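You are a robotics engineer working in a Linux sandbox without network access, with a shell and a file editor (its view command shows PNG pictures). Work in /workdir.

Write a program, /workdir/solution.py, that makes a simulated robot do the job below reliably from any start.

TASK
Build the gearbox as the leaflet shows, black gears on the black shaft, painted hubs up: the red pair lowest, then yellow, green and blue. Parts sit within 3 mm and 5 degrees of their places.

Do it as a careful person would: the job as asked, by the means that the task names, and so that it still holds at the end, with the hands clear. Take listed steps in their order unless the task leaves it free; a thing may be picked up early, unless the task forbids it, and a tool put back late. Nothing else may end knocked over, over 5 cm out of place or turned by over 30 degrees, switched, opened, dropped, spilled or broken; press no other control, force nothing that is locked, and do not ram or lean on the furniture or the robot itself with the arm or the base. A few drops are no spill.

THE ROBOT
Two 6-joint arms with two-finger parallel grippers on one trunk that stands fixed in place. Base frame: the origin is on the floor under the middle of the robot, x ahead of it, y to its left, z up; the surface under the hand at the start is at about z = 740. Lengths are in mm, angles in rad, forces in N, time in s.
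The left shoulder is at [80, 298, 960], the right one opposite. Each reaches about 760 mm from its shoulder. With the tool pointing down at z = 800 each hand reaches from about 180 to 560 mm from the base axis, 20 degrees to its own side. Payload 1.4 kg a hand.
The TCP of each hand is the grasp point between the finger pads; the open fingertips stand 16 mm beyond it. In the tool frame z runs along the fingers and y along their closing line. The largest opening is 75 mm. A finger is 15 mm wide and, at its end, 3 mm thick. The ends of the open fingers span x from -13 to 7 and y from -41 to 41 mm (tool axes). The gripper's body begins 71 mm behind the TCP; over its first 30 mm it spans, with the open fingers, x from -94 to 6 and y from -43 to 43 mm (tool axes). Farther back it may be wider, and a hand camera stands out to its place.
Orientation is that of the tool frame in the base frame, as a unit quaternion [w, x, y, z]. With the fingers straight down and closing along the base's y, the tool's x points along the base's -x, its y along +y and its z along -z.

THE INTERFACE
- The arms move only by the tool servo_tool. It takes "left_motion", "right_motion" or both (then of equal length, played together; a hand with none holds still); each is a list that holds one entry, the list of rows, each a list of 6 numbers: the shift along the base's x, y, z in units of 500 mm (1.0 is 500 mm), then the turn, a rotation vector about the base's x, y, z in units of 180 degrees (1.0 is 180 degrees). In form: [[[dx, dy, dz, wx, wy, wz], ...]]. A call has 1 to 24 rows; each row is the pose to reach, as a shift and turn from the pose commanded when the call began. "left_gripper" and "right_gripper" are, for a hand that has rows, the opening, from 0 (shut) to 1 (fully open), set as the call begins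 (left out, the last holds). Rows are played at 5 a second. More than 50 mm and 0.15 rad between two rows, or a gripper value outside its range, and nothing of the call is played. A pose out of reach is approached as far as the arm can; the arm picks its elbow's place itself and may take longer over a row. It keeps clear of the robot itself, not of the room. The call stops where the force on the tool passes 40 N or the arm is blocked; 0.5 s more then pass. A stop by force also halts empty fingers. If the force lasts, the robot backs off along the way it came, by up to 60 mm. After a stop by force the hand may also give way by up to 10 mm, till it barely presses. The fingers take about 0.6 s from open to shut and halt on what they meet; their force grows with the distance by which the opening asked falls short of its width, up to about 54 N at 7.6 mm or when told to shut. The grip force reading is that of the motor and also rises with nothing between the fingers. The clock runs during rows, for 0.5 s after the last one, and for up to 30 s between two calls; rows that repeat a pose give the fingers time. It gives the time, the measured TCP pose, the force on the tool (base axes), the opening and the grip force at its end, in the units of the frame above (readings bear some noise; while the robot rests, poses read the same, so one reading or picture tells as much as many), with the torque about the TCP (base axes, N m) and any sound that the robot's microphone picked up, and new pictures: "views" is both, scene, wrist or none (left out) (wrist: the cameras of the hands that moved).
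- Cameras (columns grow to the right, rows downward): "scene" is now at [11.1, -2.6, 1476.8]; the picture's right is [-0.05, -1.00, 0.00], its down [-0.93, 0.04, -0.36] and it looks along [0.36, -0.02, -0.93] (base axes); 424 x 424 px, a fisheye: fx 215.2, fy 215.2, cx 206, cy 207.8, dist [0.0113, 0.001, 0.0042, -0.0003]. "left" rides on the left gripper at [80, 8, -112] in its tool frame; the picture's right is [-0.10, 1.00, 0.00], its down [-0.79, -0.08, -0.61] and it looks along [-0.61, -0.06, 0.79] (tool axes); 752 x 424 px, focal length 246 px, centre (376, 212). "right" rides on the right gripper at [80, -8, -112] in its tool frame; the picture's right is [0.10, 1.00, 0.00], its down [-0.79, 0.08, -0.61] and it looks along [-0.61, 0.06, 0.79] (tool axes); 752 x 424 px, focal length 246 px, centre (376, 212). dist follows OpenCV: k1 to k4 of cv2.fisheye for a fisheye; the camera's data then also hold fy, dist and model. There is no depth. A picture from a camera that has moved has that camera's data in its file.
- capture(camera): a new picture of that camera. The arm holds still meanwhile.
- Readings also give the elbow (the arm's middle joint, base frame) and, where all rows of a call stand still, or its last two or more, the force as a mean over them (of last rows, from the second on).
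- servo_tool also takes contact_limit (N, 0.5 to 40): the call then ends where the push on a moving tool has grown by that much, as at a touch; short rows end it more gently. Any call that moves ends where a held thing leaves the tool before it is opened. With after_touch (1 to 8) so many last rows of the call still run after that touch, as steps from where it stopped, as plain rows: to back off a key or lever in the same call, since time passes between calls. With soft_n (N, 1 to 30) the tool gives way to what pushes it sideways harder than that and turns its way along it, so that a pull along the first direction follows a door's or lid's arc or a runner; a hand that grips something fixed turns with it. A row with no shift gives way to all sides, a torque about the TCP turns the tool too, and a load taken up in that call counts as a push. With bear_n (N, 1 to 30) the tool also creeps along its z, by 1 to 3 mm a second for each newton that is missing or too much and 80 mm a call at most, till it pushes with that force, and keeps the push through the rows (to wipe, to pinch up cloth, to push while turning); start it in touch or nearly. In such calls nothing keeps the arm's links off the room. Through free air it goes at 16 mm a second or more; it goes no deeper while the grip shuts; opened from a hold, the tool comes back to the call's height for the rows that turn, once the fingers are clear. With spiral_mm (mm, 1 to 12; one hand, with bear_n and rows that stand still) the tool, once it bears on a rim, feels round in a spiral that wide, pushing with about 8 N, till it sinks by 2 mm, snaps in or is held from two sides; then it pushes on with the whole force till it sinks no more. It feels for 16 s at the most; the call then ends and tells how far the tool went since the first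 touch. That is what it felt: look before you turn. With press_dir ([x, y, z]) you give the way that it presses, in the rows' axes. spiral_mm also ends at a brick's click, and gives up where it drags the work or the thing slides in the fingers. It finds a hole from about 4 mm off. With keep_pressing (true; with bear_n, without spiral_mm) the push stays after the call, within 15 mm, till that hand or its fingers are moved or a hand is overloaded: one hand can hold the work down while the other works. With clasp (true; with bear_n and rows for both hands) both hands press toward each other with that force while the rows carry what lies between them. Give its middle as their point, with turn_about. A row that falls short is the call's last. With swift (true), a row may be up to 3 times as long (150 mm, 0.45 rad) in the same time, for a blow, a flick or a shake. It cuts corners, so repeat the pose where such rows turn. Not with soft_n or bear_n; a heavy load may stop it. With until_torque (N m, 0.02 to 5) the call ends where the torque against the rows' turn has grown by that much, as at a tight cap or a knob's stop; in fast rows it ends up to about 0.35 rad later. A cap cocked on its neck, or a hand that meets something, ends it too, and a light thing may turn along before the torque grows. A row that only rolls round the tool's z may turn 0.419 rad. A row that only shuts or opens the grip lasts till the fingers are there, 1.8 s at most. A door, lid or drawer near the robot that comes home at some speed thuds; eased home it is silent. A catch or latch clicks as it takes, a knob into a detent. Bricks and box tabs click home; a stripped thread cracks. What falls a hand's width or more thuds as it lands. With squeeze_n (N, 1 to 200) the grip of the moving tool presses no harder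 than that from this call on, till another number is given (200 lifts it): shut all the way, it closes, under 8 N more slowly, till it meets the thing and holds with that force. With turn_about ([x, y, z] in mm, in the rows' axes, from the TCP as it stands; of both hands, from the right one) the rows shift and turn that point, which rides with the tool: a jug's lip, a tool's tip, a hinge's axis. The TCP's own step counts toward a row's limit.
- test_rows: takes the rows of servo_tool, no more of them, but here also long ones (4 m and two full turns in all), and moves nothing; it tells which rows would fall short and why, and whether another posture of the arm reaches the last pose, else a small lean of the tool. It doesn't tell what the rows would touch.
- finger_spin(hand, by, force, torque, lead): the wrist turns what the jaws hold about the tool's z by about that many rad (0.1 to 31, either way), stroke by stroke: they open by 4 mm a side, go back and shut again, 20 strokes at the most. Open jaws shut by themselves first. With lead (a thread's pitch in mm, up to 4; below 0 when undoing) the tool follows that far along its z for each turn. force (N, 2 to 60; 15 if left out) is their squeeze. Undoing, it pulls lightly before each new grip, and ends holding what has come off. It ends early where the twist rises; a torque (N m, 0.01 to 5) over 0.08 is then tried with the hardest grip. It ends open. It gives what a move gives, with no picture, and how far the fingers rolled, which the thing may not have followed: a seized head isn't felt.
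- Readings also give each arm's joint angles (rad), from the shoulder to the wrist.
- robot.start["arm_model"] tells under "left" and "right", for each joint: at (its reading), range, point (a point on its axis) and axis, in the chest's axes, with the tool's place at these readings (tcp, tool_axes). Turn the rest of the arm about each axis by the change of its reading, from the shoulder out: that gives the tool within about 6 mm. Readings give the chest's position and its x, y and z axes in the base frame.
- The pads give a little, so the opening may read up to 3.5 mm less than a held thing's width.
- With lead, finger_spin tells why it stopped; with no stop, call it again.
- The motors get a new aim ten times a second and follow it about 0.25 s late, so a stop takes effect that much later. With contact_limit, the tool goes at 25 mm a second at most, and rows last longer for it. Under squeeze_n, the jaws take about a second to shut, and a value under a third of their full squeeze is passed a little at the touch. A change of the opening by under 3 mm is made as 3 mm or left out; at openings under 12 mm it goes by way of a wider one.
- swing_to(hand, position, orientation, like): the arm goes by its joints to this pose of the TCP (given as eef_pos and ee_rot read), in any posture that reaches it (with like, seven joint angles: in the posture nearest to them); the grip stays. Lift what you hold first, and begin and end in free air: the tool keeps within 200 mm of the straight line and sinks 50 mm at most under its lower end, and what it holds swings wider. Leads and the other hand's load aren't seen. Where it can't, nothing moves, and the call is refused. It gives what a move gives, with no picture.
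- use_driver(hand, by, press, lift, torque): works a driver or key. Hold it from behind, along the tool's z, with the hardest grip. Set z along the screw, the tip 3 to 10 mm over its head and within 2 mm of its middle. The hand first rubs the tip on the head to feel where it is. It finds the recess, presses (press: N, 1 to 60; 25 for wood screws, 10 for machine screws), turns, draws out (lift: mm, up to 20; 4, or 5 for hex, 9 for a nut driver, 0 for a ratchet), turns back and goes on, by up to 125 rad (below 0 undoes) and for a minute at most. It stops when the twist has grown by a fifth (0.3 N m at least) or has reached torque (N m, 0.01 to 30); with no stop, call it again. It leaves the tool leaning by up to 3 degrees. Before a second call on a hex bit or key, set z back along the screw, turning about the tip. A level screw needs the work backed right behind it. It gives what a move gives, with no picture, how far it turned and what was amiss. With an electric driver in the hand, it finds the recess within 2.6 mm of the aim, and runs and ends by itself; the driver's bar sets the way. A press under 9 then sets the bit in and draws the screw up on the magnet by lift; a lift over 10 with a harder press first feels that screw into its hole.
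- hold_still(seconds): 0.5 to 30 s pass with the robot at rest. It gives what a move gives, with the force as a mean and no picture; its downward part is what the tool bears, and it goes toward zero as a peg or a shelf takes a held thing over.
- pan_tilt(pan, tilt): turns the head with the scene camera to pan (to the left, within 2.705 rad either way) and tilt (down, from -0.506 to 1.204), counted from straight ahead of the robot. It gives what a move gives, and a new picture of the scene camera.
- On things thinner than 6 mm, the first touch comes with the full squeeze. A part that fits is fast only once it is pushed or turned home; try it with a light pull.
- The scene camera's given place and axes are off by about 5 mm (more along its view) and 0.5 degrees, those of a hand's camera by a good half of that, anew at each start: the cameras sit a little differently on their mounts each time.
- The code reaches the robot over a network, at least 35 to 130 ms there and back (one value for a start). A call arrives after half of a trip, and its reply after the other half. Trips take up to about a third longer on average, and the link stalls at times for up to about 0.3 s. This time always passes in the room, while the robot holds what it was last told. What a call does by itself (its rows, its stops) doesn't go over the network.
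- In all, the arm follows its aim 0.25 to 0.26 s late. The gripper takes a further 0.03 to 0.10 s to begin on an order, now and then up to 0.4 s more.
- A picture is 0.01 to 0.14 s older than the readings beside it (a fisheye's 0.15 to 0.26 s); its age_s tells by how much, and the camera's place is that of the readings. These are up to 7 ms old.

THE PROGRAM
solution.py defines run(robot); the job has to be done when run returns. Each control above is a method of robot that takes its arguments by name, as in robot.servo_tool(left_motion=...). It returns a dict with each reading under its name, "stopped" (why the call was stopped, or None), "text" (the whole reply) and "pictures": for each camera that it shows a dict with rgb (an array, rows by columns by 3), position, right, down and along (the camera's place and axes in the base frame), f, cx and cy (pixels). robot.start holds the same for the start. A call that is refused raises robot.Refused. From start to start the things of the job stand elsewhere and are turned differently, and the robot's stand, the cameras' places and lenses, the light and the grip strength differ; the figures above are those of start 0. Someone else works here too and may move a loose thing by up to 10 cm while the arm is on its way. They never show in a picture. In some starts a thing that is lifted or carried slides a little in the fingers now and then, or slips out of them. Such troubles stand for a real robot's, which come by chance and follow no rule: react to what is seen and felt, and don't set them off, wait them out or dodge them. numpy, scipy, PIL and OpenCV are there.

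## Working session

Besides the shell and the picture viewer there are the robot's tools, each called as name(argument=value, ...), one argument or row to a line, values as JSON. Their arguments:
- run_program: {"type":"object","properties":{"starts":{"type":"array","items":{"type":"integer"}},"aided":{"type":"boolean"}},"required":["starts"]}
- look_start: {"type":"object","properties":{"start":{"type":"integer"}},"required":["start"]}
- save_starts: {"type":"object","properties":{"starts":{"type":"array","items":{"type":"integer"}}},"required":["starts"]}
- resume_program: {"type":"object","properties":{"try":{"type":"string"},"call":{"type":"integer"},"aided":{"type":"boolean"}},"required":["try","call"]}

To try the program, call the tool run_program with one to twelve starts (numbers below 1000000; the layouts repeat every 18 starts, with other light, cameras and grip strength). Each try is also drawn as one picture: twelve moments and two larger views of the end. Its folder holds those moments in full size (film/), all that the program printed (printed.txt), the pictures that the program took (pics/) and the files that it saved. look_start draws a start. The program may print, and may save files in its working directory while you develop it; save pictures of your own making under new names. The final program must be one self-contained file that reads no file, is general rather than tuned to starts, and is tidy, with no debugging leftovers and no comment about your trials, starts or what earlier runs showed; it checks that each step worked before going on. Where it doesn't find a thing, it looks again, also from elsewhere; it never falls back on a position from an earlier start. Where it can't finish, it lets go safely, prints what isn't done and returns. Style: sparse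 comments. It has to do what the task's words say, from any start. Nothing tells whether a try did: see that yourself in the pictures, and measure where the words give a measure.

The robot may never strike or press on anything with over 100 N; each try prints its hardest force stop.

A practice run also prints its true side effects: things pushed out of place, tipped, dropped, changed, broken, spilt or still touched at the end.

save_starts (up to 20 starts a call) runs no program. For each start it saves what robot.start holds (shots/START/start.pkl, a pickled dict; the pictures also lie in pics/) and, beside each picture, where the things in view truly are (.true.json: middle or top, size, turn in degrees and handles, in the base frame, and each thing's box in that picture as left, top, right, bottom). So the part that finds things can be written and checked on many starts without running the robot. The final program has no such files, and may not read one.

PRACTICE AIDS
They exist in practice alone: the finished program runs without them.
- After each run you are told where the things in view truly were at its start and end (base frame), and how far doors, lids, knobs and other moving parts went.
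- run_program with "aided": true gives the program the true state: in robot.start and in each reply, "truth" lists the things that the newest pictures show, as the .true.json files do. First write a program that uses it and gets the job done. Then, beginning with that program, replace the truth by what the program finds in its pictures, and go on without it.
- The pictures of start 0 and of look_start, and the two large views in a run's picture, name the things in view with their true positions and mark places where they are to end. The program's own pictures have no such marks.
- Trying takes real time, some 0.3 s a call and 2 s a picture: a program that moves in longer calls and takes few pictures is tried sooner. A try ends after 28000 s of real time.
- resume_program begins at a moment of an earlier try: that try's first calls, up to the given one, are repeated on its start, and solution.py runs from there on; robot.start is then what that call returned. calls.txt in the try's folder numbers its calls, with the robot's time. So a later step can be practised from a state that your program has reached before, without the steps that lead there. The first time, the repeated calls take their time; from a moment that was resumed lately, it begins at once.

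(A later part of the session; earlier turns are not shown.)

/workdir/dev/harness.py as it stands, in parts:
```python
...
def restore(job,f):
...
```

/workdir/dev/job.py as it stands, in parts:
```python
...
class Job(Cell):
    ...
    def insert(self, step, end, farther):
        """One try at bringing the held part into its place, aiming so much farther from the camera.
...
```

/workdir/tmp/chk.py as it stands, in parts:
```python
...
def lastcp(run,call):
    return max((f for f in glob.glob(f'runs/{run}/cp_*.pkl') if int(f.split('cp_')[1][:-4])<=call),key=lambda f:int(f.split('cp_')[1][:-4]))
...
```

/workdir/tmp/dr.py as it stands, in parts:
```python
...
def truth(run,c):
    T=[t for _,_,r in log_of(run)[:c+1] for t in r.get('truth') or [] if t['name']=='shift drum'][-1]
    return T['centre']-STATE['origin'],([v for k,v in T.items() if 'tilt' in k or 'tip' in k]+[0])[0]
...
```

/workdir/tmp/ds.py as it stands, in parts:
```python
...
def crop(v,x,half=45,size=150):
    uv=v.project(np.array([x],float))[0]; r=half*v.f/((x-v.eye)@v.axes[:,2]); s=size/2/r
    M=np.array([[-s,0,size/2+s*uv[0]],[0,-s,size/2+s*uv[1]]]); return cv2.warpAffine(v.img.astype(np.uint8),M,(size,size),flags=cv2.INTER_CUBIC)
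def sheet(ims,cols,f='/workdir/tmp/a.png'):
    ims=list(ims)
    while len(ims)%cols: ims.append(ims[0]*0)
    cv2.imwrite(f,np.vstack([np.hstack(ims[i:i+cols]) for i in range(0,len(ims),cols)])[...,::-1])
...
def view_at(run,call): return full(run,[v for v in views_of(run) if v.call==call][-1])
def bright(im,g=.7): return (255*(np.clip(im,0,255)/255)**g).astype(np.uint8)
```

```bash
cd /workdir; cat dev/vision.py
```

```text
import cv2
import numpy as np
from kin import *

# The board frame: origin on the board midway between the bearing seats, x away from the robot, z up.
TABLE = -14.0
BOARD = (-180.0, 150.0, 420.0)
BASE = (-66.0, 93.0, 102.0, 9.2)
SEAT_Y, SEAT_FLOOR, SEAT_TOP = 21.0, 23.5, 30.0
PILLAR_Y, PILLAR_TOP = 74.0, 89.8
BOSS_X, BOSS_TOP = 49.8, 34.2
RIM_TOP = 33.4
RIM = [(-51.5, 0), (-51.5, 40), (-48, 54), (-36, 72), (-20, 82), (0, 86), (20, 82), (37, 70), (55, 47), (72, 24), (81, 8)]
HOLDER_X, HOLDER_Y, HOLDER_TOP, PEG_Y, RAILS_Y = 105.0, 150.0, 21.0, 225.0, (321.0, 352.0)

LIGHT = np.array([1, 1, 1]) / 3
BLUE = np.array([-0.6, 0, 0.6])
RED = np.array([0.7, -0.7, 0])
YELLOW = np.array([0.35, 0.35, -0.7])
GREEN = np.array([-0.5, 1, -0.5])
ANY = np.zeros(3)


def across(axis):
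    """Two unit vectors at right angles to the axis and to each other."""
    a = unit(np.cross([0, 1, 0] if abs(axis[1]) < 0.8 else [1, 0, 0], axis))
    return a, np.cross(axis, a)


def edges(x, tangent, outward, tint):
    """Edge samples: place, tangent, outward direction, and the colour that is stronger on the inner side."""
    return np.stack(np.broadcast_arrays(x, tangent, outward, tint), 1).astype(float)


def segment(a, b, outward, tint, n):
    a, b = np.array(a, float), np.array(b, float)
    return edges(a + (b - a) * np.linspace(0, 1, n)[:, None], unit(b - a), outward, tint)


def circle(centre, radius, tint, n=32, axis=UP):
    a, b = across(axis)
    t = np.arange(n)[:, None] * 2 * np.pi / n
    out = a * np.cos(t) + b * np.sin(t)
    return edges(centre + radius * out, np.cross(axis, out), out, tint)


def flanks(foot, axis, radius, low, high, eye, tint, n):
    """The two outlines of a cylinder as seen from the eye."""
    to = eye - foot
    to = to - axis * (to @ axis)
    c = min(radius / np.linalg.norm(to), 0.9)
    outs = [unit(to) * c + s * np.cross(axis, unit(to)) * np.sqrt(1 - c * c) for s in (1, -1)]
    return np.concatenate([segment(foot + radius * o + low * axis, foot + radius * o + high * axis, o, tint, n) for o in outs])


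def hidden(x, eye, solids):
    """Which points lie behind one of the cylinders (foot, axis, radius, height)."""
    out = np.zeros(len(x), bool)
    ray = eye - x
    length = np.linalg.norm(ray, axis=1)
    ray = ray / length[:, None]
    for foot, axis, radius, height in solids:
        d = x - foot
        dz, rz = d @ axis, ray @ axis + 1e-9
        a, b, c = 1 - rz * rz + 1e-9, np.sum(d * ray, 1) - dz * rz, np.sum(d * d, 1) - dz * dz - radius ** 2
        root = np.sqrt(np.maximum(b * b - a * c, 0))
        t0, t1 = -dz / rz, (height - dz) / rz
        near = np.maximum(np.maximum((-b - root) / a, np.minimum(t0, t1)), 1.0)
        out |= np.minimum(np.minimum((-b + root) / a, np.maximum(t0, t1)), length) > near + 0.3
    return out


def finger_edges(width):
    lines = [([-7.0, -0.24, 13], [-37.6, 1.1, -22], [-1, -1, 0], 14), ([6.1, 2.6, 14], [6.5, 5.4, -3], [0, 1, 0], 8),
             ([6.5, 5.5, -8], [7.3, 16.7, -38], [0, 1, 0], 12)]
    one = np.concatenate([segment(a, b, out, -LIGHT, n) for a, b, out, n in lines])
    one[:, 0, 1] += width / 2
    other = one.copy()
    other[:, :3, 1] *= -1
    return np.concatenate([one, other])


# Slices of a finger along the tool's z: z, back edge, front edge, thickness.
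FINGER = np.array([[15.5, -4, 6.3, 2.6], [-6, -23.5, 6.6, 5.5], [-38, -53, 7.3, 17], [-47, -68, 7.3, 22], [-55, -94, 7.3, 23],
                   [-71, -94, 7.3, 23]])


def hand_hulls(width):
    hulls = []
    for s in (1, -1):
        for a, b in zip(FINGER, FINGER[1:]):
            hulls.append([[x, s * (width / 2 + y), z] for z, back, front, thick in (a, b) for x in (back, front) for y in (0, thick)])
    hulls.append([[x, y, z] for x in (-94, 10) for y in (-48, 48) for z in (-57, -100)])
    return np.array(hulls, float)


def camera_pose(pic):
    return pose(pic['position'], Rot.from_matrix(np.array([pic['right'], pic['down'], pic['along']]).T).as_matrix())


class View:
    """A picture and the pose of its camera in the board frame."""

    def __init__(self, pic, camera):
        self.img = pic['rgb'].astype(np.float32)
        self.f, self.mid, self.dist = pic['f'], np.array([pic['cx'], pic['cy']]) - 0.5, pic.get('dist')
        self.blind, self.maps = np.zeros(self.img.shape[:2], np.uint8), None
        self.place(camera)

    def place(self, camera):
        self.eye, self.axes = camera[:3, 3], camera[:3, :3]

    def project(self, x):
        p = (x - self.eye) @ self.axes
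        if self.dist is None:
            return np.clip(p[..., :2] / np.maximum(p[..., 2:], 5) * self.f + self.mid, -9e3, 9e3)
        r = np.linalg.norm(p[..., :2], axis=-1, keepdims=True) + 1e-9
        t = np.arctan2(r, p[..., 2:])
        return p[..., :2] / r * t * np.polyval([*self.dist[::-1], 1], t * t) * self.f + self.mid

    def rays(self, uv):
        d = (uv - self.mid) / self.f
        return np.concatenate([d, np.ones_like(d[..., :1])], -1) @ self.axes.T

    def sample(self, img, uv):
        flat = np.asarray(uv, np.float32).reshape(-1, 2)
        n = len(flat)
        flat = np.concatenate([flat, np.zeros((1024 - n % 1024, 2), np.float32)]).reshape(-1, 1024, 2)
        got = cv2.remap(img, flat, None, cv2.INTER_LINEAR)
        return got.reshape(-1, *img.shape[2:])[:n].reshape(*np.shape(uv)[:-1], *img.shape[2:])

    def inside(self, x, margin=3):
        uv = self.project(x)
        return np.all((uv > margin) & (uv < np.array(self.blind.shape[::-1]) - 1 - margin), -1)

    def shows(self, x):
        return self.inside(x) & (self.sample(self.blind, self.project(x)) == 0)

    def outline(self, hulls, grow=0):
        """The pixels that convex bodies, each given by its points, cover."""
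        mask = np.zeros_like(self.blind)
        for hull in hulls:
            if len(hull) and ((hull - self.eye) @ self.axes[:, 2]).max() > 10:
                cv2.fillConvexPoly(mask, cv2.convexHull(np.rint(self.project(hull)).astype(np.int32)), 255)
        return cv2.dilate(mask, cv2.getStructuringElement(cv2.MORPH_ELLIPSE, (2 * grow + 1,) * 2))

    def normals(self, e):
        uv = self.project(e[:, 0])
        t = self.project(e[:, 0] + 0.1 * e[:, 1]) - uv
        t /= np.linalg.norm(t, axis=1, keepdims=True) + 1e-12
        n = t[:, ::-1] * [1, -1]
        return uv, t, n * np.sign(np.sum(n * (self.project(e[:, 0] + 0.1 * e[:, 2]) - uv), 1, keepdims=True))

    @staticmethod
    def contrast(step, tint):
        """How well colour steps (inner less outer side) agree with the edges' tints."""
        return np.where(tint.any(-1), np.sum(step * tint, -1), np.linalg.norm(step, axis=-1) / 1.7)

    def profiles(self, e, s):
        """The colours at offsets s (pixels) across each edge sample."""
        uv, t, n = self.normals(e)
        line = uv[:, None] + s[:, None] * n[:, None]
        return sum(self.sample(self.img, line + k * t[:, None]) for k in (-1, 0, 1)) / 3, uv, n

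    def strength(self, e):
        """Up to 1, how strong an edge the picture has at each sample."""
        profile = self.profiles(e, np.arange(-1.25, 1.3, 0.5))[0]
        inner, outer = profile[:, :-3], profile[:, 3:]
        return np.tanh(4 * self.contrast(inner - outer, e[:, None, 3]) / (np.minimum(inner, outer).mean(-1) + 25)).max(1)

    def match(self, e, reach):
        """For each sample the nearest fitting edge in the picture: found, pixel, normal."""
        s = np.arange(-reach - 1, reach + 1.01, 0.5)
        profile, uv, n = self.profiles(e, s)
        g = self.contrast(profile[:, :-2] - profile[:, 2:], e[:, None, 3])
        s, mid = s[2:-2], g[:, 1:-1]
        peak = (mid >= g[:, :-2]) & (mid >= g[:, 2:]) & (mid > 3.5)
        k = np.argmax(peak * np.sqrt(np.abs(mid)) * np.exp(-0.5 * (s / reach) ** 2), 1)
        i = np.arange(len(e))
        a, b, c = g[i, k], g[i, k + 1], g[i, k + 2]
        found = peak[i, k]
        return found, uv + (found * (s[k] + 0.25 * (a - c) / np.minimum(a - 2 * b + c, -1e-6)))[:, None] * n, n


def fit_edges(state, x, prior, reaches):
    """Fits parameters x with prior information matrix `prior` about zero.

    state(x) sets the model up and gives (view, edge samples, usable) triples.
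    Returns x, the pictures' information matrix and the share of samples that lie on an edge.
    """
    x = np.array(x, float)
    info, share = np.zeros((len(x), len(x))), 0.0
    for reach in reaches:
        found, total = [], 0
        for view, e, usable in state(x):
            usable = usable()
            ok, uv, n = view.match(e, reach)
            found.append((ok & usable, uv, n))
            total += usable.sum()

        def misfit(y):
            return np.concatenate([np.sum((view.project(e[:, 0]) - uv) * n, 1)[ok] for (view, e, _), (ok, uv, n) in zip(state(y), found)])

        r = misfit(x)
        if len(r) < 6:
            return x, np.zeros_like(info), 0.0
        jac = np.array([misfit(x + 1e-4 * d) - r for d in np.eye(len(x))]).T / 1e-4
        step = np.zeros(len(x))
        for scale in np.maximum(0.35, reach * np.array([0.6, 0.4, 0.3, 0.2, 0.2])):
            w = 1 / (1 + ((r + jac @ step) / scale) ** 2) ** 2 / (2 * scale) ** 2
            info = jac.T @ (jac * w[:, None])
            step = -np.linalg.solve(info + prior, jac.T @ (w * r) + prior @ x)
        x += step
        share = np.sum(np.abs(r + jac @ step) < 0.7) / total
    state(x)
    return x, info, share


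def rectangle_edges(x0, x1, y, low, high, eye, tint, trim, step):
    out = []
    for a, b, o in (([x0, -y], [x0, y], [-1, 0]), ([x1, -y], [x1, y], [1, 0]), ([x0, y], [x1, y], [0, 1]), ([x0, -y], [x1, -y], [0, -1])):
        d = unit(np.subtract(b, a)) * trim
        facing = (eye[:2] - a) @ o / (eye[2] - high) * (high - low)
        levels = [(low, tint), (high, LIGHT)] if facing > 3 else [(low if facing > 0 else high, tint)]
        for z, t in levels:
            out.append(segment([*(a + d), z], [*(b - d), z], [*o, 0], t, int(np.linalg.norm(np.subtract(b, a)) / step)))
    return np.concatenate(out)


def board_edges(eye):
    out = [rectangle_edges(*BOARD, TABLE, 0, eye, RED, 4, 7), rectangle_edges(*BASE[:3], 0, BASE[3], eye, BLUE, 9, 4),
           circle([BOSS_X, 0, BOSS_TOP], 12, LIGHT, 20), circle([BOSS_X, 0, BOSS_TOP], 3.9, -LIGHT, 10),
           segment([-53.55, -36, RIM_TOP], [-53.55, 36, RIM_TOP], [-1, 0, 0], LIGHT, 16),
           segment([-49.2, -36, RIM_TOP], [-49.2, 36, RIM_TOP], [1, 0, 0], LIGHT, 16)]
    for s in (1, -1):
        seat = circle([0, s * SEAT_Y, SEAT_TOP + 0.2], 23.4, LIGHT, 40)
        out += [seat[s * seat[:, 0, 1] > 2], circle([0, s * PILLAR_Y, PILLAR_TOP], 10.95, LIGHT, 24),
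                circle([0, s * PILLAR_Y, PILLAR_TOP], 3.9, -LIGHT, 12), circle([0, s * SEAT_Y, SEAT_TOP - 0.2], 17.8, -LIGHT, 30),
                circle([0, s * SEAT_Y, SEAT_FLOOR], 7.3, -LIGHT, 14),
                flanks(np.array([0, s * PILLAR_Y, 0]), UP, 11, 38, PILLAR_TOP - 3, eye, ANY, 12),
                circle([HOLDER_X, s * HOLDER_Y, HOLDER_TOP], 14.1, ANY, 12),
                flanks(np.array([HOLDER_X, s * HOLDER_Y, 0]), UP, 14, 3, HOLDER_TOP - 3, eye, -LIGHT, 5)]
        for x, y in ((-52, 50), (58.1, 47.8)):
            boss = circle([x, s * y, 32.8], 7.45, LIGHT, 14)
            out.append(boss[boss[:, 2] @ unit([x, s * y * 0.6, 0]) > 0.1])
    return np.concatenate(out)


def fixture_solids():
    """The housing, the holders and the pegs as upright cylinders."""
    rows = [(BOSS_X, 0, 11.6, BOSS_TOP - 0.4), (95, -310, 12, 20)]
    for s in (1, -1):
        rows += [(0, s * PILLAR_Y, 10.6, PILLAR_TOP - 0.4), (HOLDER_X, s * HOLDER_Y, 13.6, HOLDER_TOP - 0.4),
                 (HOLDER_X, s * PEG_Y, 9, 10), (-127, s * PEG_Y, 9, 7), (-52, s * 50, 7, 32.4), (58, s * 48, 7, 32.4)]
    return [(np.array([x, y, 0.0]), UP, r, h) for x, y, r, h in rows]


def housing_hull():
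    return np.array([[x * 1.03, s * y * 1.03, z] for x, y in RIM for s in (1, -1) for z in (BASE[3], RIM_TOP)])


def behind_housing(view, x):
    """Which points of the base plate and the board the housing's wall hides."""
    return (view.sample(view.outline([housing_hull()]), view.project(x)) > 0) & (x[:, 2] < BASE[3] + 1)


def swing_onto_board(view, e, span):
    """Turns the camera to the orientation within span at which most edge samples meet an edge."""
    uv, _, n = view.normals(e)
    soft = cv2.GaussianBlur(view.img, (0, 0), 2.0)
    gx, gy = (cv2.Sobel(soft, cv2.CV_32F, *d) / 8 for d in ((1, 0), (0, 1)))
    step = np.arange(-span, span + 1e-6, 0.012)
    rays, best = view.rays(uv) @ view.axes, (-1, None)
    for roll in step[::2]:
        turns = rotvec([[a, b, roll] for a in step for b in step])
        p = rays @ turns
        at = p[..., :2] / p[..., 2:] * view.f + view.mid
        drop = -(view.sample(gx, at) * n[:, :1] + view.sample(gy, at) * n[:, 1:])
        score = np.sum(np.tanh(view.contrast(drop, e[:, 3]) / 4) * (view.sample(view.blind, at) == 0), 1)
        best = max(best, (score.max(), turns[score.argmax()]), key=lambda b: b[0])
    view.axes = view.axes @ best[1]


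def locate_camera(view, cov, solids):
    """Corrects the camera's pose by the board's edges. Returns the correction, its information and the share matched."""
    eye, axes = view.eye, view.axes
    e = board_edges(eye)

    def usable():
        return view.shows(e[:, 0]) & ~hidden(e[:, 0], view.eye, solids) & ~behind_housing(view, e[:, 0])

    def state(x):
        view.eye, view.axes = eye + x[:3], rotvec(x[3:]) @ axes
        return [(view, e, usable)]

    best = (None, None, -1.0)
    for spread in (cov, cov + np.diag(np.r_[4, 4, 4, [0.02] * 3] ** 2)):
        state(np.zeros(6))
        blur = view.f * np.sqrt(np.trace(spread[3:, 3:]) + np.trace(spread[:3, :3]) / 200 ** 2)
        if blur > 12:
            swing_onto_board(view, e[usable() & e[:, 3].any(1)], min(blur / view.f, 0.132))
        reaches = [r for r in (10, 8, 6, 5, 4) if r < 2 * blur] + [3, 2, 1.5]
        found = fit_edges(state, np.r_[0, 0, 0, logrot(view.axes @ axes.T)], np.linalg.inv(spread), reaches)
        best = found if found[2] > best[2] + 0.06 else best
        if best[2] > 0.72:
            break
    state(best[0])
    return best


def find_board(pic):
    """The board's pose in the base frame from a picture of the head camera, and the match's quality."""
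    view = View(pic, camera_pose(pic))
    cell, z = 3.0, 754.0
    xs, ys = np.arange(100, 1000, cell), np.arange(-850, 850, cell)
    top = view.sample(view.img, view.project(np.stack(np.broadcast_arrays(xs[:, None], ys, z), -1)))
    red, green, blue = np.moveaxis(top / (top.sum(-1, keepdims=True) + 30), -1, 0)
    warm, cold = np.tanh((red - green) * 25), np.clip((blue - red) * 15, 0, 1)
    gx, gy = np.meshgrid(np.arange(-70, 71) * cell, np.arange(-160, 161) * cell, indexing='ij')
    best = (-1, None, 0)
    for turn in np.radians(np.arange(-20, 21, 2.0)):
        x, y = gx * np.cos(turn) + gy * np.sin(turn), gy * np.cos(turn) - gx * np.sin(turn)
        depth = np.minimum(np.minimum(x - BOARD[0], BOARD[1] - x), BOARD[2] - abs(y))
        inner = np.minimum(np.minimum(x - BASE[0], BASE[1] - x), BASE[2] - abs(y))
        border, plate = np.sign(depth) * (abs(depth) < 24), 1.0 * (inner > 0) * (np.hypot(x, y) > 90)
        score = sum(cv2.matchTemplate(np.float32(m), np.float32(k / abs(k).sum()), cv2.TM_CCORR) for m, k in ((warm, border), (cold, plate)))
        i, j = np.unravel_index(score.argmax(), score.shape)
        best = max(best, (score[i, j], np.array([xs[i + 70], ys[j + 160], z]), turn), key=lambda b: b[0])
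    return pose(best[1], about(UP, best[2])), best[0]
```

```bash
cd /workdir; cat tmp/pv.py; cat tmp/lg.sh; sh tmp/lg.sh 025_start40 385 470 170 | grep -v 'view ' | head -90
```

```text
# pv.py scale cols x0 x1 y0 y1 run:call ...   (upright crops)
import sys; sys.path.insert(0,'/workdir/tmp')
from ds import *
sc=float(sys.argv[1]);cols=int(sys.argv[2]);x0,x1,y0,y1=map(int,sys.argv[3:7]);ims=[]
for a in sys.argv[7:]:
    if ':' in a: run,a=a.split(':')
    f=picmap(run)[int(a)]
    im=cv2.imread(f)[::-1,::-1][y0:y1,x0:x1]; im=(255*(im/255)**.7).astype(np.uint8)
    ims.append(cv2.resize(im,None,fx=sc,fy=sc,interpolation=cv2.INTER_CUBIC if sc>1 else cv2.INTER_AREA))
while len(ims)%cols: ims.append(ims[0]*0)
cv2.imwrite('/workdir/tmp/a.png',np.vstack([np.hstack(ims[i:i+cols]) for i in range(0,len(ims),cols)]))
#!/bin/bash
# lg.sh run from to
awk -F'[][]' -v a=$2 -v b=$3 '$2>=a && $2<=b' runs/$1/dbg.txt | grep -v "settle\|checkpoint" | sed 's/ gear with the//; s/\[ /[/g; s/ \]/]/g' | cut -c1-${4:-140}
[385] gripped 24.20 26 [0.21 -0.31 -0.88]
[385] truth at grip [1. 0.4 -0.5] [0]
[388] in hand 0.42 tilt 0.39 slid 0.00 share 0.41 [-0.06 0.34 -0.07] [0.08 -0.14 0.]
[388] truth in hand [0.4 -0. -0.7] [0]
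[388] shaft top [-0.84 -20.26]
[392] entered False [-1.03 -20.59 103.72] [0.5, -0.3, 0.8]
[393] down False [-1.02 -21.08 92.98] end 91.00 [-0.7, -0.3, 0.6]
[395] placed 0.55 -0.34 1
[395] truth placed [0. 0. -0.5] [0]
[395] ===== shift drum [-109.33 -198.36 45.13] 0.13
[395] plan right cost 1.32 pick 0.18 pitch 45.00 width 28 own 0.33 via None
[396] sight 0.84 share 0.58 seen 1.18 [0.28 -0.02 -0.18]
[397] sight 0.85 share 0.65 seen 1.15 [1.72 0.74 0.14]
[402] gripped 27.10 28 [0.07 0.57 0.5]
[405] STOPPED stopped in row 6 (right hand): the held thing left the tool; the commanded pose is now the measured one 894.20
[405] FAILED the arm was stopped (stopped in row 6 (right hand): the held thing left the tool; the commanded pose is now the measured one)
[410] found shift drum 0.82 [66.34 -177.34 13.58] 90.05
[410] ===== shift drum [66.34 -177.34 13.58] 90.05
[413] believed 0.85 0.61 [66.02 -178.04 13.51] 89.57
[413] search 0.86 [67.32 -175.97 13.64] 90.69 90:0.86/0.60
[413] truth studied [-2.3 -3. -0.1] [90]
[413] plan right cost 4.61 pick 0.30 pitch -45.00 width 28 own 0.09 via [0. 0. 1. -120. -324. 0.]
[414] sight 0.73 share 0.55 seen 0.60 [-0.14 -0.38 -0.07]
[415] sight 0.31 share 0.57 seen 0.72 [0.15 0.22 0.29]
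[418] gripped 26.60 28 [-0.5 0.97 0.35]
[418] truth at grip [-2.3 -1.9 -0.4] [89]
[423] in hand 0.66 tilt 1.89 slid 0.00 share 0.53 [-0.18 0.08 0.05] [-0.04 0.09 -0.]
[423] truth in hand [0.4 0.8 2.7] [178]
[425] set down [-118.5 -325.53 -2.] [-120. -324. 0.]
[427] ===== shift drum [-120. -324. 45.5] 0.00
[427] plan right cost 1.31 pick 0.18 pitch 45.00 width 28 own 0.33 via None
[429] sight -0.79 share 0.06 seen 1.22 [0. 0. 0.]
[429] FAILED the shift drum has moved
[429] ===== shift drum [-120. -324. 45.5] 0.00
[432] believed -0.82 0.05 [-120. -324. 45.5] 0.00
[432] search 0.93 [-118.95 -265.53 14.37] 89.49 90:0.93/0.53
[432] truth studied [1. 1.5 -0.9] [90]
[432] plan right cost 5.03 pick 0.23 pitch 60.00 width 28 own 0.27 via [0. 0. 1. -36. -192. 0.]
[433] sight 0.92 share 0.61 seen 0.99 [0.7 0.77 -0.2]
[434] sight 0.84 share 0.53 seen 1.26 [-0.67 -0.08 -0.14]
[437] gripped 27.10 28 [-0.51 -0.6 0.17]
[437] truth at grip [0.9 -0.2 -0.5] [90]
[441] in hand 0.65 tilt 2.40 slid 0.00 share 0.64 [0.89 0.27 -0.16] [-0.13 -0.03 0.01]
[441] truth in hand [1.1 0.4 -1.2] [177]
[443] set down [-34.07 -190.26 0.43] [-36. -192. -0.]
[445] ===== shift drum [-36. -192. 45.5] 0.00
[445] plan right cost 1.83 pick 0.18 pitch 45.00 width 28 own 0.59 via None
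[447] sight 0.65 share 0.49 seen 1.03 [-0.35 0.52 -0.23]
[448] sight 0.82 share 0.60 seen 0.91 [2.64 0.38 -0.17]
[451] gripped 27.10 28 [-0.22 0.14 -0.19]
[451] truth at grip [-0.3 0.1 -0.6] [180]
[455] in hand 0.46 tilt 1.09 slid 3.50 share 0.55 [0.88 0.58 0.36] [-0.11 -0.06 0.]
[455] truth in hand [-1.2 -0.9 3.] [179]
[463] entered False [50.68 1.03 28.88] [-0.7, -0.3, 0.2]
[464] down False [52.02 1.68 14.09] end 14.30 [-1.4, -1.6, 7.0]
[466] placed 0.58 0.04 1
[466] truth placed [0.2 0. 2.7] [180]
[466] ===== dowel pin [-162.35 200.95 10.88] 0.04
[466] plan left cost 0.38 pick 0.08 pitch 30.00 width 8 own 0.11 via None
[469] sight 0.95 share 0.65 seen 1.10 [0.4 0.13 0.02]
[470] sight 0.93 share 0.62 seen 1.28 [-1.45 0.52 -0.07]
```

```bash
cd /workdir; cat > tmp/dr2.py <<'E'
import sys; sys.path.insert(0,'/workdir/tmp')
from dr import *
run='025_start40'; ims=[]
for c,x in [(411,[64,-181,13.5]),(412,[64,-181,13.5]),(413,[64,-181,13.5]),(414,[64,-181,13.5]),(430,[-118,-264,13.5]),(431,[-118,-264,13.5]),(432,[-118,-264,13.5]),(433,[-118,-264,13.5])]:
    v=view_at(run,c); ims.append(bright(crop(v,np.array(x,float),58,380)))
sheet(ims,4)
E
python3 tmp/dr2.py
```

```text
(no output)
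```

View /workdir/tmp/a.png

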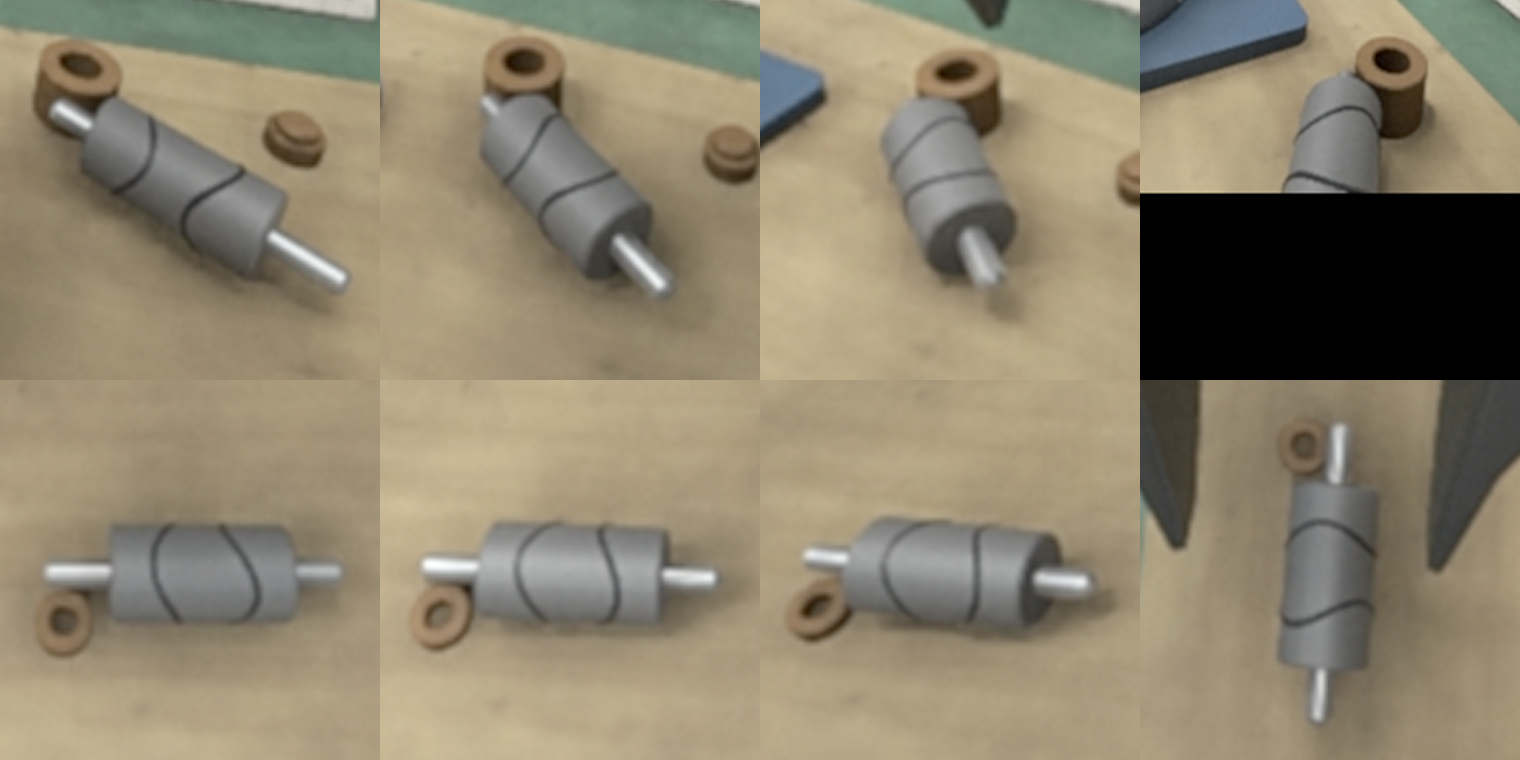

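```bash
cd /workdir; for r in 025_start39 025_start41 025_start43; do c=$(grep '===== shift' runs/$r/dbg.txt | head -1 | sed 's/\[\([0-9]*\).*/\1/'); echo $r; sh tmp/lg.sh $r $c $((c+24)) 100 | grep 'sight\|in hand\|placed' | grep -v truth; done; sed -n 1,201p dev/arm.py
```

```text
025_start39
[341] placed 0.67 -0.26 1
[342] sight 0.97 share 0.66 seen 1.20 [-0.47 -0.03 -0.27]
[343] sight 0.89 share 0.61 seen 1.24 [1.41 0.44 -0.1]
[350] in hand 0.82 tilt 0.62 slid 0.00 share 0.71 [0.43 -0.04 -0.52] [-0.27 -0.22 0.]
[359] placed 0.72 0.16 1
[362] sight 0.88 share 0.70 seen 0.93 [-0.01 0.12 0.03]
[363] sight 0.94 share 0.66 seen 1.16 [-0.01 0.23 0.02]
025_start41
[389] placed 0.77 -0.05 1
[390] sight 0.88 share 0.59 seen 1.11 [-0.36 -0.35 -0.02]
[391] sight 0.95 share 0.68 seen 1.16 [0.97 0.19 0.13]
[398] in hand 0.78 tilt 1.12 slid 0.00 share 0.63 [-0.28 0.55 -0.29] [0.31 0.32 -0.01]
[409] placed 0.70 0.16 1
[412] sight 1.06 share 0.80 seen 0.99 [-0.13 0.11 -0.]
[413] sight 0.97 share 0.66 seen 1.24 [-0.66 0.25 0.01]
025_start43
[289] placed 0.71 -0.15 1
[290] sight 0.78 share 0.60 seen 0.82 [-0.5 -0.15 -0.28]
[291] sight 0.85 share 0.68 seen 0.70 [1.99 0.43 0.18]
[298] in hand 0.77 tilt 0.78 slid 0.00 share 0.69 [-0.76 -0.15 -0.56] [0.31 0.4 -0.]
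[309] placed 0.69 -0.26 1
[312] sight 0.94 share 0.75 seen 1.04 [0.58 0.01 0.01]
[313] sight 1.00 share 0.75 seen 1.25 [0.34 0.1 0.02]
import numpy as np
from kin import *
from vision import *
from harness import STATE  # DBG

# Unknowns of an arm: joint offsets, sag of joints 2 to 4, pose of the arm's foot, pose of the hand on the wrist.
ERROR_SPREAD = np.r_[np.radians([0.8, 0.8, 0.8, 2.5, 2, 2]), np.radians([0.12, 0.15, 0.5]), 12, 12, 8, np.radians([0.6, 0.6, 1.5]),
                     2, 2, 2, np.radians([1, 1, 1])]
PLAY = np.diag(np.r_[0.5, 0.5, 0.5, np.radians([0.12] * 3)] ** 2)
BACKLASH = np.radians([0.06, 0.06, 0, 0.02, 0.1, 0.04])
DEAD_BAND = np.radians([0.03, 0.18, 0.25, 0.55, 0.42, 0.4]) + BACKLASH
FULL_OPENING = 75.0


def read_pose(reply, name):
    return pose(reply[name + '_eef_pos'], Rot.from_quat(np.roll(reply[name + '_ee_rot'], -1)).as_matrix())


def sag(q, give):
    """How far gravity bends the joints that carry the arm."""
    fore = q[..., 1] + q[..., 2] - np.pi / 2
    lean = fore + q[..., 3] - np.pi / 2
    wrist = 178 * np.cos(lean) - (999 + 459 * np.sin(q[..., 4])) * np.sin(lean)
    elbow = wrist + 18 * (245 * np.cos(fore) + 60 * np.sin(fore))
    shoulder = elbow + 28.5 * 264 * np.sin(q[..., 1])
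    load = np.stack([shoulder, elbow, wrist], -1) / 1000 - [6, 4, 0.3]
    return (load * give) @ np.eye(6)[1:4]


class Arm:
    """An arm that is moved in the board frame and learns its own errors from its camera."""

    def __init__(self, robot, name, reply):
        self.robot, self.name, self.side = robot, name, SIDE[name]
        self.board = np.eye(4)
        self.err, self.cov = np.zeros(len(ERROR_SPREAD)), np.diag(ERROR_SPREAD ** 2)
        self.nudge, self.q = np.zeros(6), np.delete(reply[name + '_joint angles'], 2)
        self.read(reply)
        self.aim, self.drift, self.sure, self.adrift = self.q.copy(), np.zeros(6), 0.0, False
        self.mount = inverse(read_pose(reply, name)) @ camera_pose(reply['pictures'][name])

    def read(self, reply):
        """Takes the joint angles from all readings together, as each is rounded."""
        self.reply = reply
        q = np.delete(reply[self.name + '_joint angles'], 2)
        here = chain(self.side, q)
        jac = np.array([pose_gap(m, here) for m in chain(self.side, q + 1e-5 * np.eye(6))]).T / 1e-5
        weight = 1 / np.r_[[0.1] * 3, [0.0008] * 3, [0.001] * 6]
        gap = np.r_[pose_gap(read_pose(reply, self.name), here), np.zeros(6)]
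        q += np.linalg.lstsq(np.r_[jac, np.eye(6)] * weight[:, None], gap * weight, rcond=None)[0]
        self.q = np.clip(self.q, q - BACKLASH, q + BACKLASH)
        self.width = reply[self.name + '_gripper_width']

    def frames(self, err):
        pivot = np.array([450, 150 * self.side, 800])
        foot = pose(pivot + err[9:12], rotvec(err[12:15])) @ pose(-pivot)
        return inverse(self.board) @ foot, pose(err[15:18], rotvec(err[18:21]))

    def model(self, q, err):
        foot, wrist = self.frames(err)
        return foot @ chain(self.side, q + err[:6] + sag(q, err[6:9])) @ wrist

    def hand(self, q=None):
        """The hand's true pose at joint readings q."""
        m = self.model(self.q if q is None else q, self.err)
        return pose(m[..., :3, 3] + self.nudge[:3], rotvec(self.nudge[3:]) @ m[..., :3, :3])

    def joints(self, m):
        """The joint readings at which the hand truly has these poses."""
        foot, wrist = self.frames(self.err)
        m = pose(m[..., :3, 3] - self.nudge[:3], rotvec(-self.nudge[3:]) @ m[..., :3, :3])
        q = joints_for(self.side, inverse(foot) @ m @ inverse(wrist)) - self.err[:6]
        return q - sag(q - sag(q, self.err[6:9]), self.err[6:9])

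    def room(self, m):
        """How far the arm is from its limits: as the motors read it, as its links truly stand, and from the trunk."""
        foot, wrist = self.frames(self.err)
        stretch = 190 * (self.err[3] + 1.5 * self.err[2]) * AHEAD
        tool = inverse(foot) @ m @ inverse(wrist)
        return np.min([joint_room(self.joints(m)), joint_room(joints_for(self.side, shifted(tool, stretch))), trunk_room(tool)], 0)

    def within_reach(self, m):
        """The pose, moved toward or away from the shoulder as far as the arm needs."""
        inward = unit((carry(inverse(self.board), np.array([[60, 300 * self.side, 0]]))[0] - m[:3, 3]) * [1, 1, 0])
        tries = shifted(m, np.array(sorted(range(-40, 200, 2), key=abs))[:, None] * inward)
        return tries[np.argmax(np.minimum(self.room(tries), 0.04))]

    def send(self, aims, opening=None, **options):
        start, lead = chain(self.side, self.aim), np.clip(self.aim - self.q - self.drift, -DEAD_BAND, DEAD_BAND)
        rows = [(pose_gap(m, start) / np.repeat([500, np.pi], 3)).tolist() for m in chain(self.side, np.array(aims))]
        if opening is not None:
            options[self.name + '_gripper'] = float(np.clip(opening / FULL_OPENING, 0, 1))
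        self.read(self.robot.servo_tool(**{self.name + '_motion': [rows]}, **options))
        stopped = self.reply['stopped'] or ('out of reach' in self.reply['text'] and 'out of reach')
        self.aim = np.array(aims[-1])
        if stopped or 'bear_n' in options:
            self.aim, self.adrift = self.q + self.drift + lead, True
        return stopped

    def anchor(self):
        """Sets the commanded pose anew where a stop or a search has left it unknown. For free air only."""
        if self.adrift:
            m = chain(self.side, self.aim)
            try:
                self.read(self.robot.swing_to(hand=self.name, position=m[:3, 3].tolist(), like=np.insert(self.aim, 2, 0).tolist(),
                                              orientation=np.roll(Rot.from_matrix(m[:3, :3]).as_quat(), 1).tolist()))
                self.adrift = False
            except self.robot.Refused:
                self.sure = 0.0

    def follow(self, path, step=30.0, rest=2, opening=None, views='none', free=True, **options):
        """Moves along a path of joint readings in even rows, leading each joint by its friction."""
        path = np.array([self.q, *path])
        poses = chain(self.side, path)
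        gaps = np.array([pose_gap(a, b) for a, b in zip(poses[1:], poses)])
        length = np.r_[0, np.cumsum(np.maximum(np.linalg.norm(gaps[:, :3], axis=1), 280 * np.linalg.norm(gaps[:, 3:], axis=1)) + 1e-6)]
        count = int(length[-1] / step) + 1
        shares = np.arange(1, count + 1) / count if count < 4 else np.r_[0.4, 1.1 + np.arange(count - 1), count - 0.3, count] / count
        rows = np.array([np.interp(np.minimum(shares, 1) * length[-1], length, column) for column in path.T]).T
        lead, lag, aims = np.clip(self.aim - self.q - self.drift, -DEAD_BAND, DEAD_BAND), self.q.copy(), []
        for q in np.clip(rows, Q_LOW + 0.02 - self.drift, Q_HIGH - 0.02 - self.drift):
            moves = np.abs(q - lag) > 0.25 * DEAD_BAND
            lead, lag = np.where(moves, np.sign(q - lag) * DEAD_BAND, lead), np.where(moves, q, lag)
            aims.append(lag + lead + self.drift)
        aims += aims[-1:] * rest
        for chunk in np.array_split(np.array(aims), (len(aims) + 21) // 22, axis=0):
            last = np.array_equal(chunk[-1], aims[-1])
            stopped = self.send(chunk, opening, views=views if last else 'none', **options)
            opening = None
            if stopped:
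                return stopped
        if free:
            self.drift = np.clip(self.drift + (1 - self.sure) * (lag - self.q), -0.08, 0.08)
            self.sure = min(self.sure + 0.35, 0.7)
        return None

    def line(self, goal, **options):
        """Moves the hand straight to a pose."""
        here = self.hand()
        gap = pose_gap(goal, here)
        count = int(np.linalg.norm(gap[:3]) / 8 + np.linalg.norm(gap[3:]) / 0.05) + 1
        way = [nudged(here, gap * (k + 1) / count) for k in range(count)]
        return self.follow([self.joints(m if self.room(m) > -0.02 else self.within_reach(m)) for m in way], **options)

    def settle(self, goal, point, tolerance, back=UP * 9, tries=4):
        """Brings a point of the hand to its goal, and tells whether the way was free.

        Joints stick on small moves, so after a miss it backs off and comes again.
        """
        point, high = np.array([point], float), 0
        for k in range(tries):
            if k:
                self.line(shifted(goal, back), rest=0, free=False)
            drift = self.drift.copy()
            stopped = self.line(goal, step=4)
            miss = (carry(goal, point) - carry(self.hand(), point))[0]
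            log('   settle', miss)  # DBG
            high = high + 1 if miss[2] < -4 else 0
            if stopped or high > 2 or (high > 1 and miss[2] < -6):
                self.drift = drift
                return False
            if np.linalg.norm(miss * [1, 1, 0.5]) < tolerance * (1 + 0.15 * k):
                break
        return True

    def grip(self, opening, rows=4, **options):
        return self.send([self.aim] * rows, opening, **options)

    def fit_mount(self, shots):
        """Finds the camera's true place on the hand from the outlines of the open fingers."""
        views = [(View(pic, self.mount), finger_edges(width)) for pic, width in shots]

        def state(x):
            for view, _ in views:
                view.place(nudged(self.mount, x))
            return [(view, e, lambda e=e: np.ones(len(e), bool)) for view, e in views]

        x, _, share = fit_edges(state, np.zeros(6), np.diag(1 / np.r_[3, 2, 3.5, [0.004] * 3] ** 2), (14, 10, 6, 4, 2, 1.5))
        if share > 0.4:
            self.mount = nudged(self.mount, x)

    def make_view(self, pic, solids):
        """Places a picture in the board frame, and learns from it how the arm errs."""
        guess = self.model(self.q, self.err) @ self.mount
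        view = View(pic, self.mount)
        view.blind = view.outline(hand_hulls(self.width), 2)
        view.place(guess)
        jac = np.array([pose_gap(self.model(self.q, self.err + 0.01 * d) @ self.mount, guess) / 0.01 / d.sum()
                        for d in np.diag(ERROR_SPREAD)]).T
        cov = jac @ self.cov @ jac.T + PLAY
        view.surprise, info, view.share = locate_camera(view, cov, solids)
        if view.share > 0.45:
            gain = self.cov @ jac.T @ np.linalg.inv(cov)
            self.err = self.err + gain @ view.surprise
            self.cov = self.cov - gain @ (cov - np.linalg.inv(np.linalg.inv(cov) + info)) @ gain.T
        else:
            view.place(guess)
        view.call, view.arm, view.width = STATE['calls'], self.name, self.width  # DBG
        view.hand = pose(view.eye, view.axes) @ inverse(self.mount)
        self.nudge = pose_gap(view.hand, self.model(self.q, self.err))
        return view
```

```bash
cd /workdir; cat > tmp/dr2.py <<'E'
import sys; sys.path.insert(0,'/workdir/tmp')
from dr import *
ims=[]
for run,cs in [('025_start39',(342,343,350,359)),('025_start40',(447,448,455,466))]:
  for c in cs:
    v=view_at(run,c); x=truth(run,c)[0]; ims.append(bright(crop(v,np.array(x,float)+[0,0,10],58,380)))
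sheet(ims,4)
E
python3 tmp/dr2.py
```

```text
Traceback (most recent call last):
  File "/workdir/tmp/dr2.py", line 6, in <module>
    v=view_at(run,c); x=truth(run,c)[0]; ims.append(bright(crop(v,np.array(x,float)+[0,0,10],58,380)))
                        ~~~~~^^^^^^^
  File "/workdir/tmp/dr.py", line 5, in truth
    return T['centre']-STATE['origin'],([v for k,v in T.items() if 'tilt' in k or 'tip' in k]+[0])[0]
                       ~~~~~^^^^^^^^^^
KeyError: 'origin'
```

View /workdir/tmp/a.png

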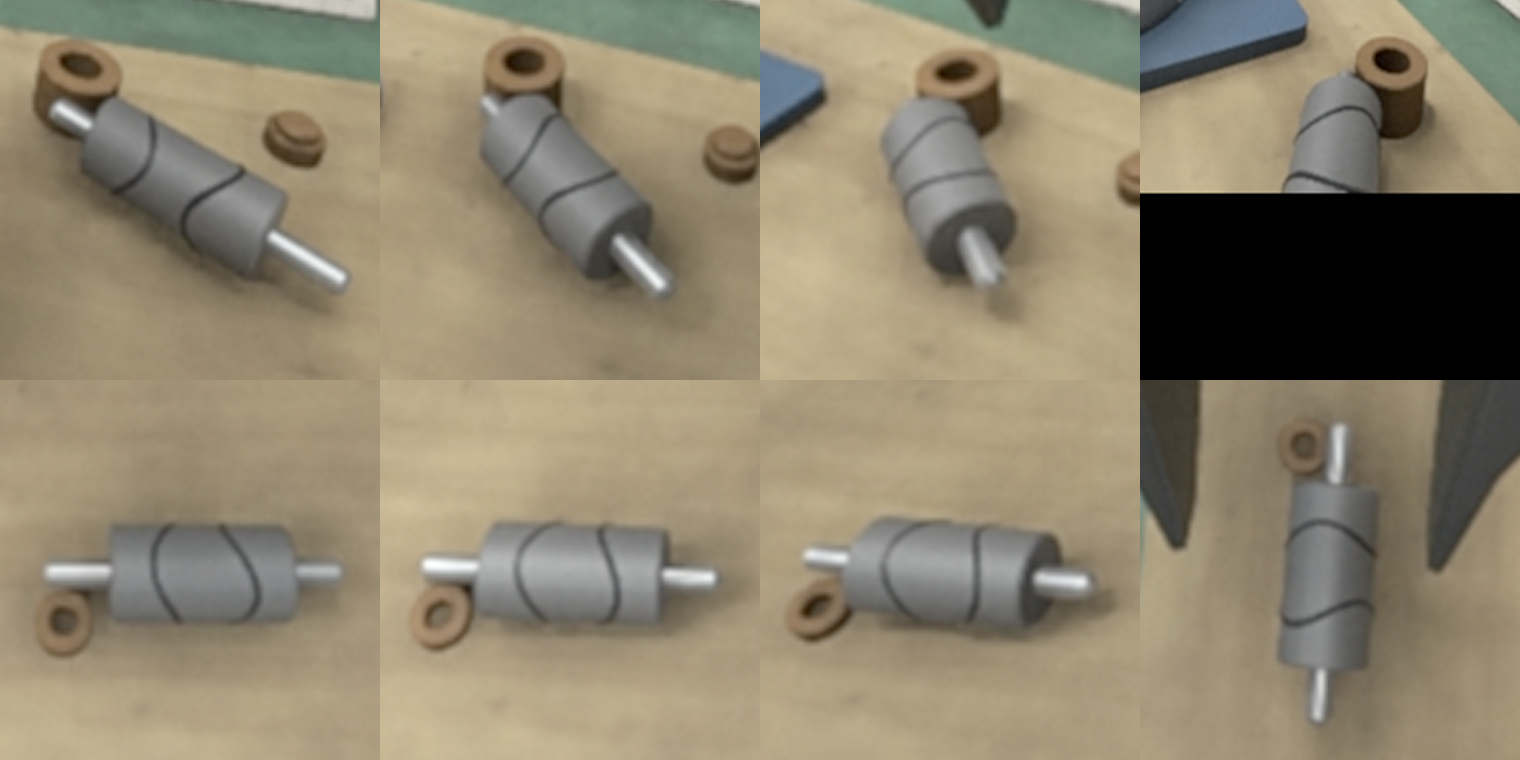

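```bash
cd /workdir; cat > tmp/dr2.py <<'E'
import sys; sys.path.insert(0,'/workdir/tmp')
from dr import *
ims=[]
for run,cs in [('025_start39',(342,343,350,359)),('025_start40',(447,448,455,466))]:
  for c in cs:
    job=Job(R); restore(job,lastcp(run,c))
    v=view_at(run,c); x=truth(run,c)[0]; ims.append(bright(crop(v,np.array(x,float)+[0,0,10],58,380)))
sheet(ims,4)
E
python3 tmp/dr2.py
```

```text
(no output)
```

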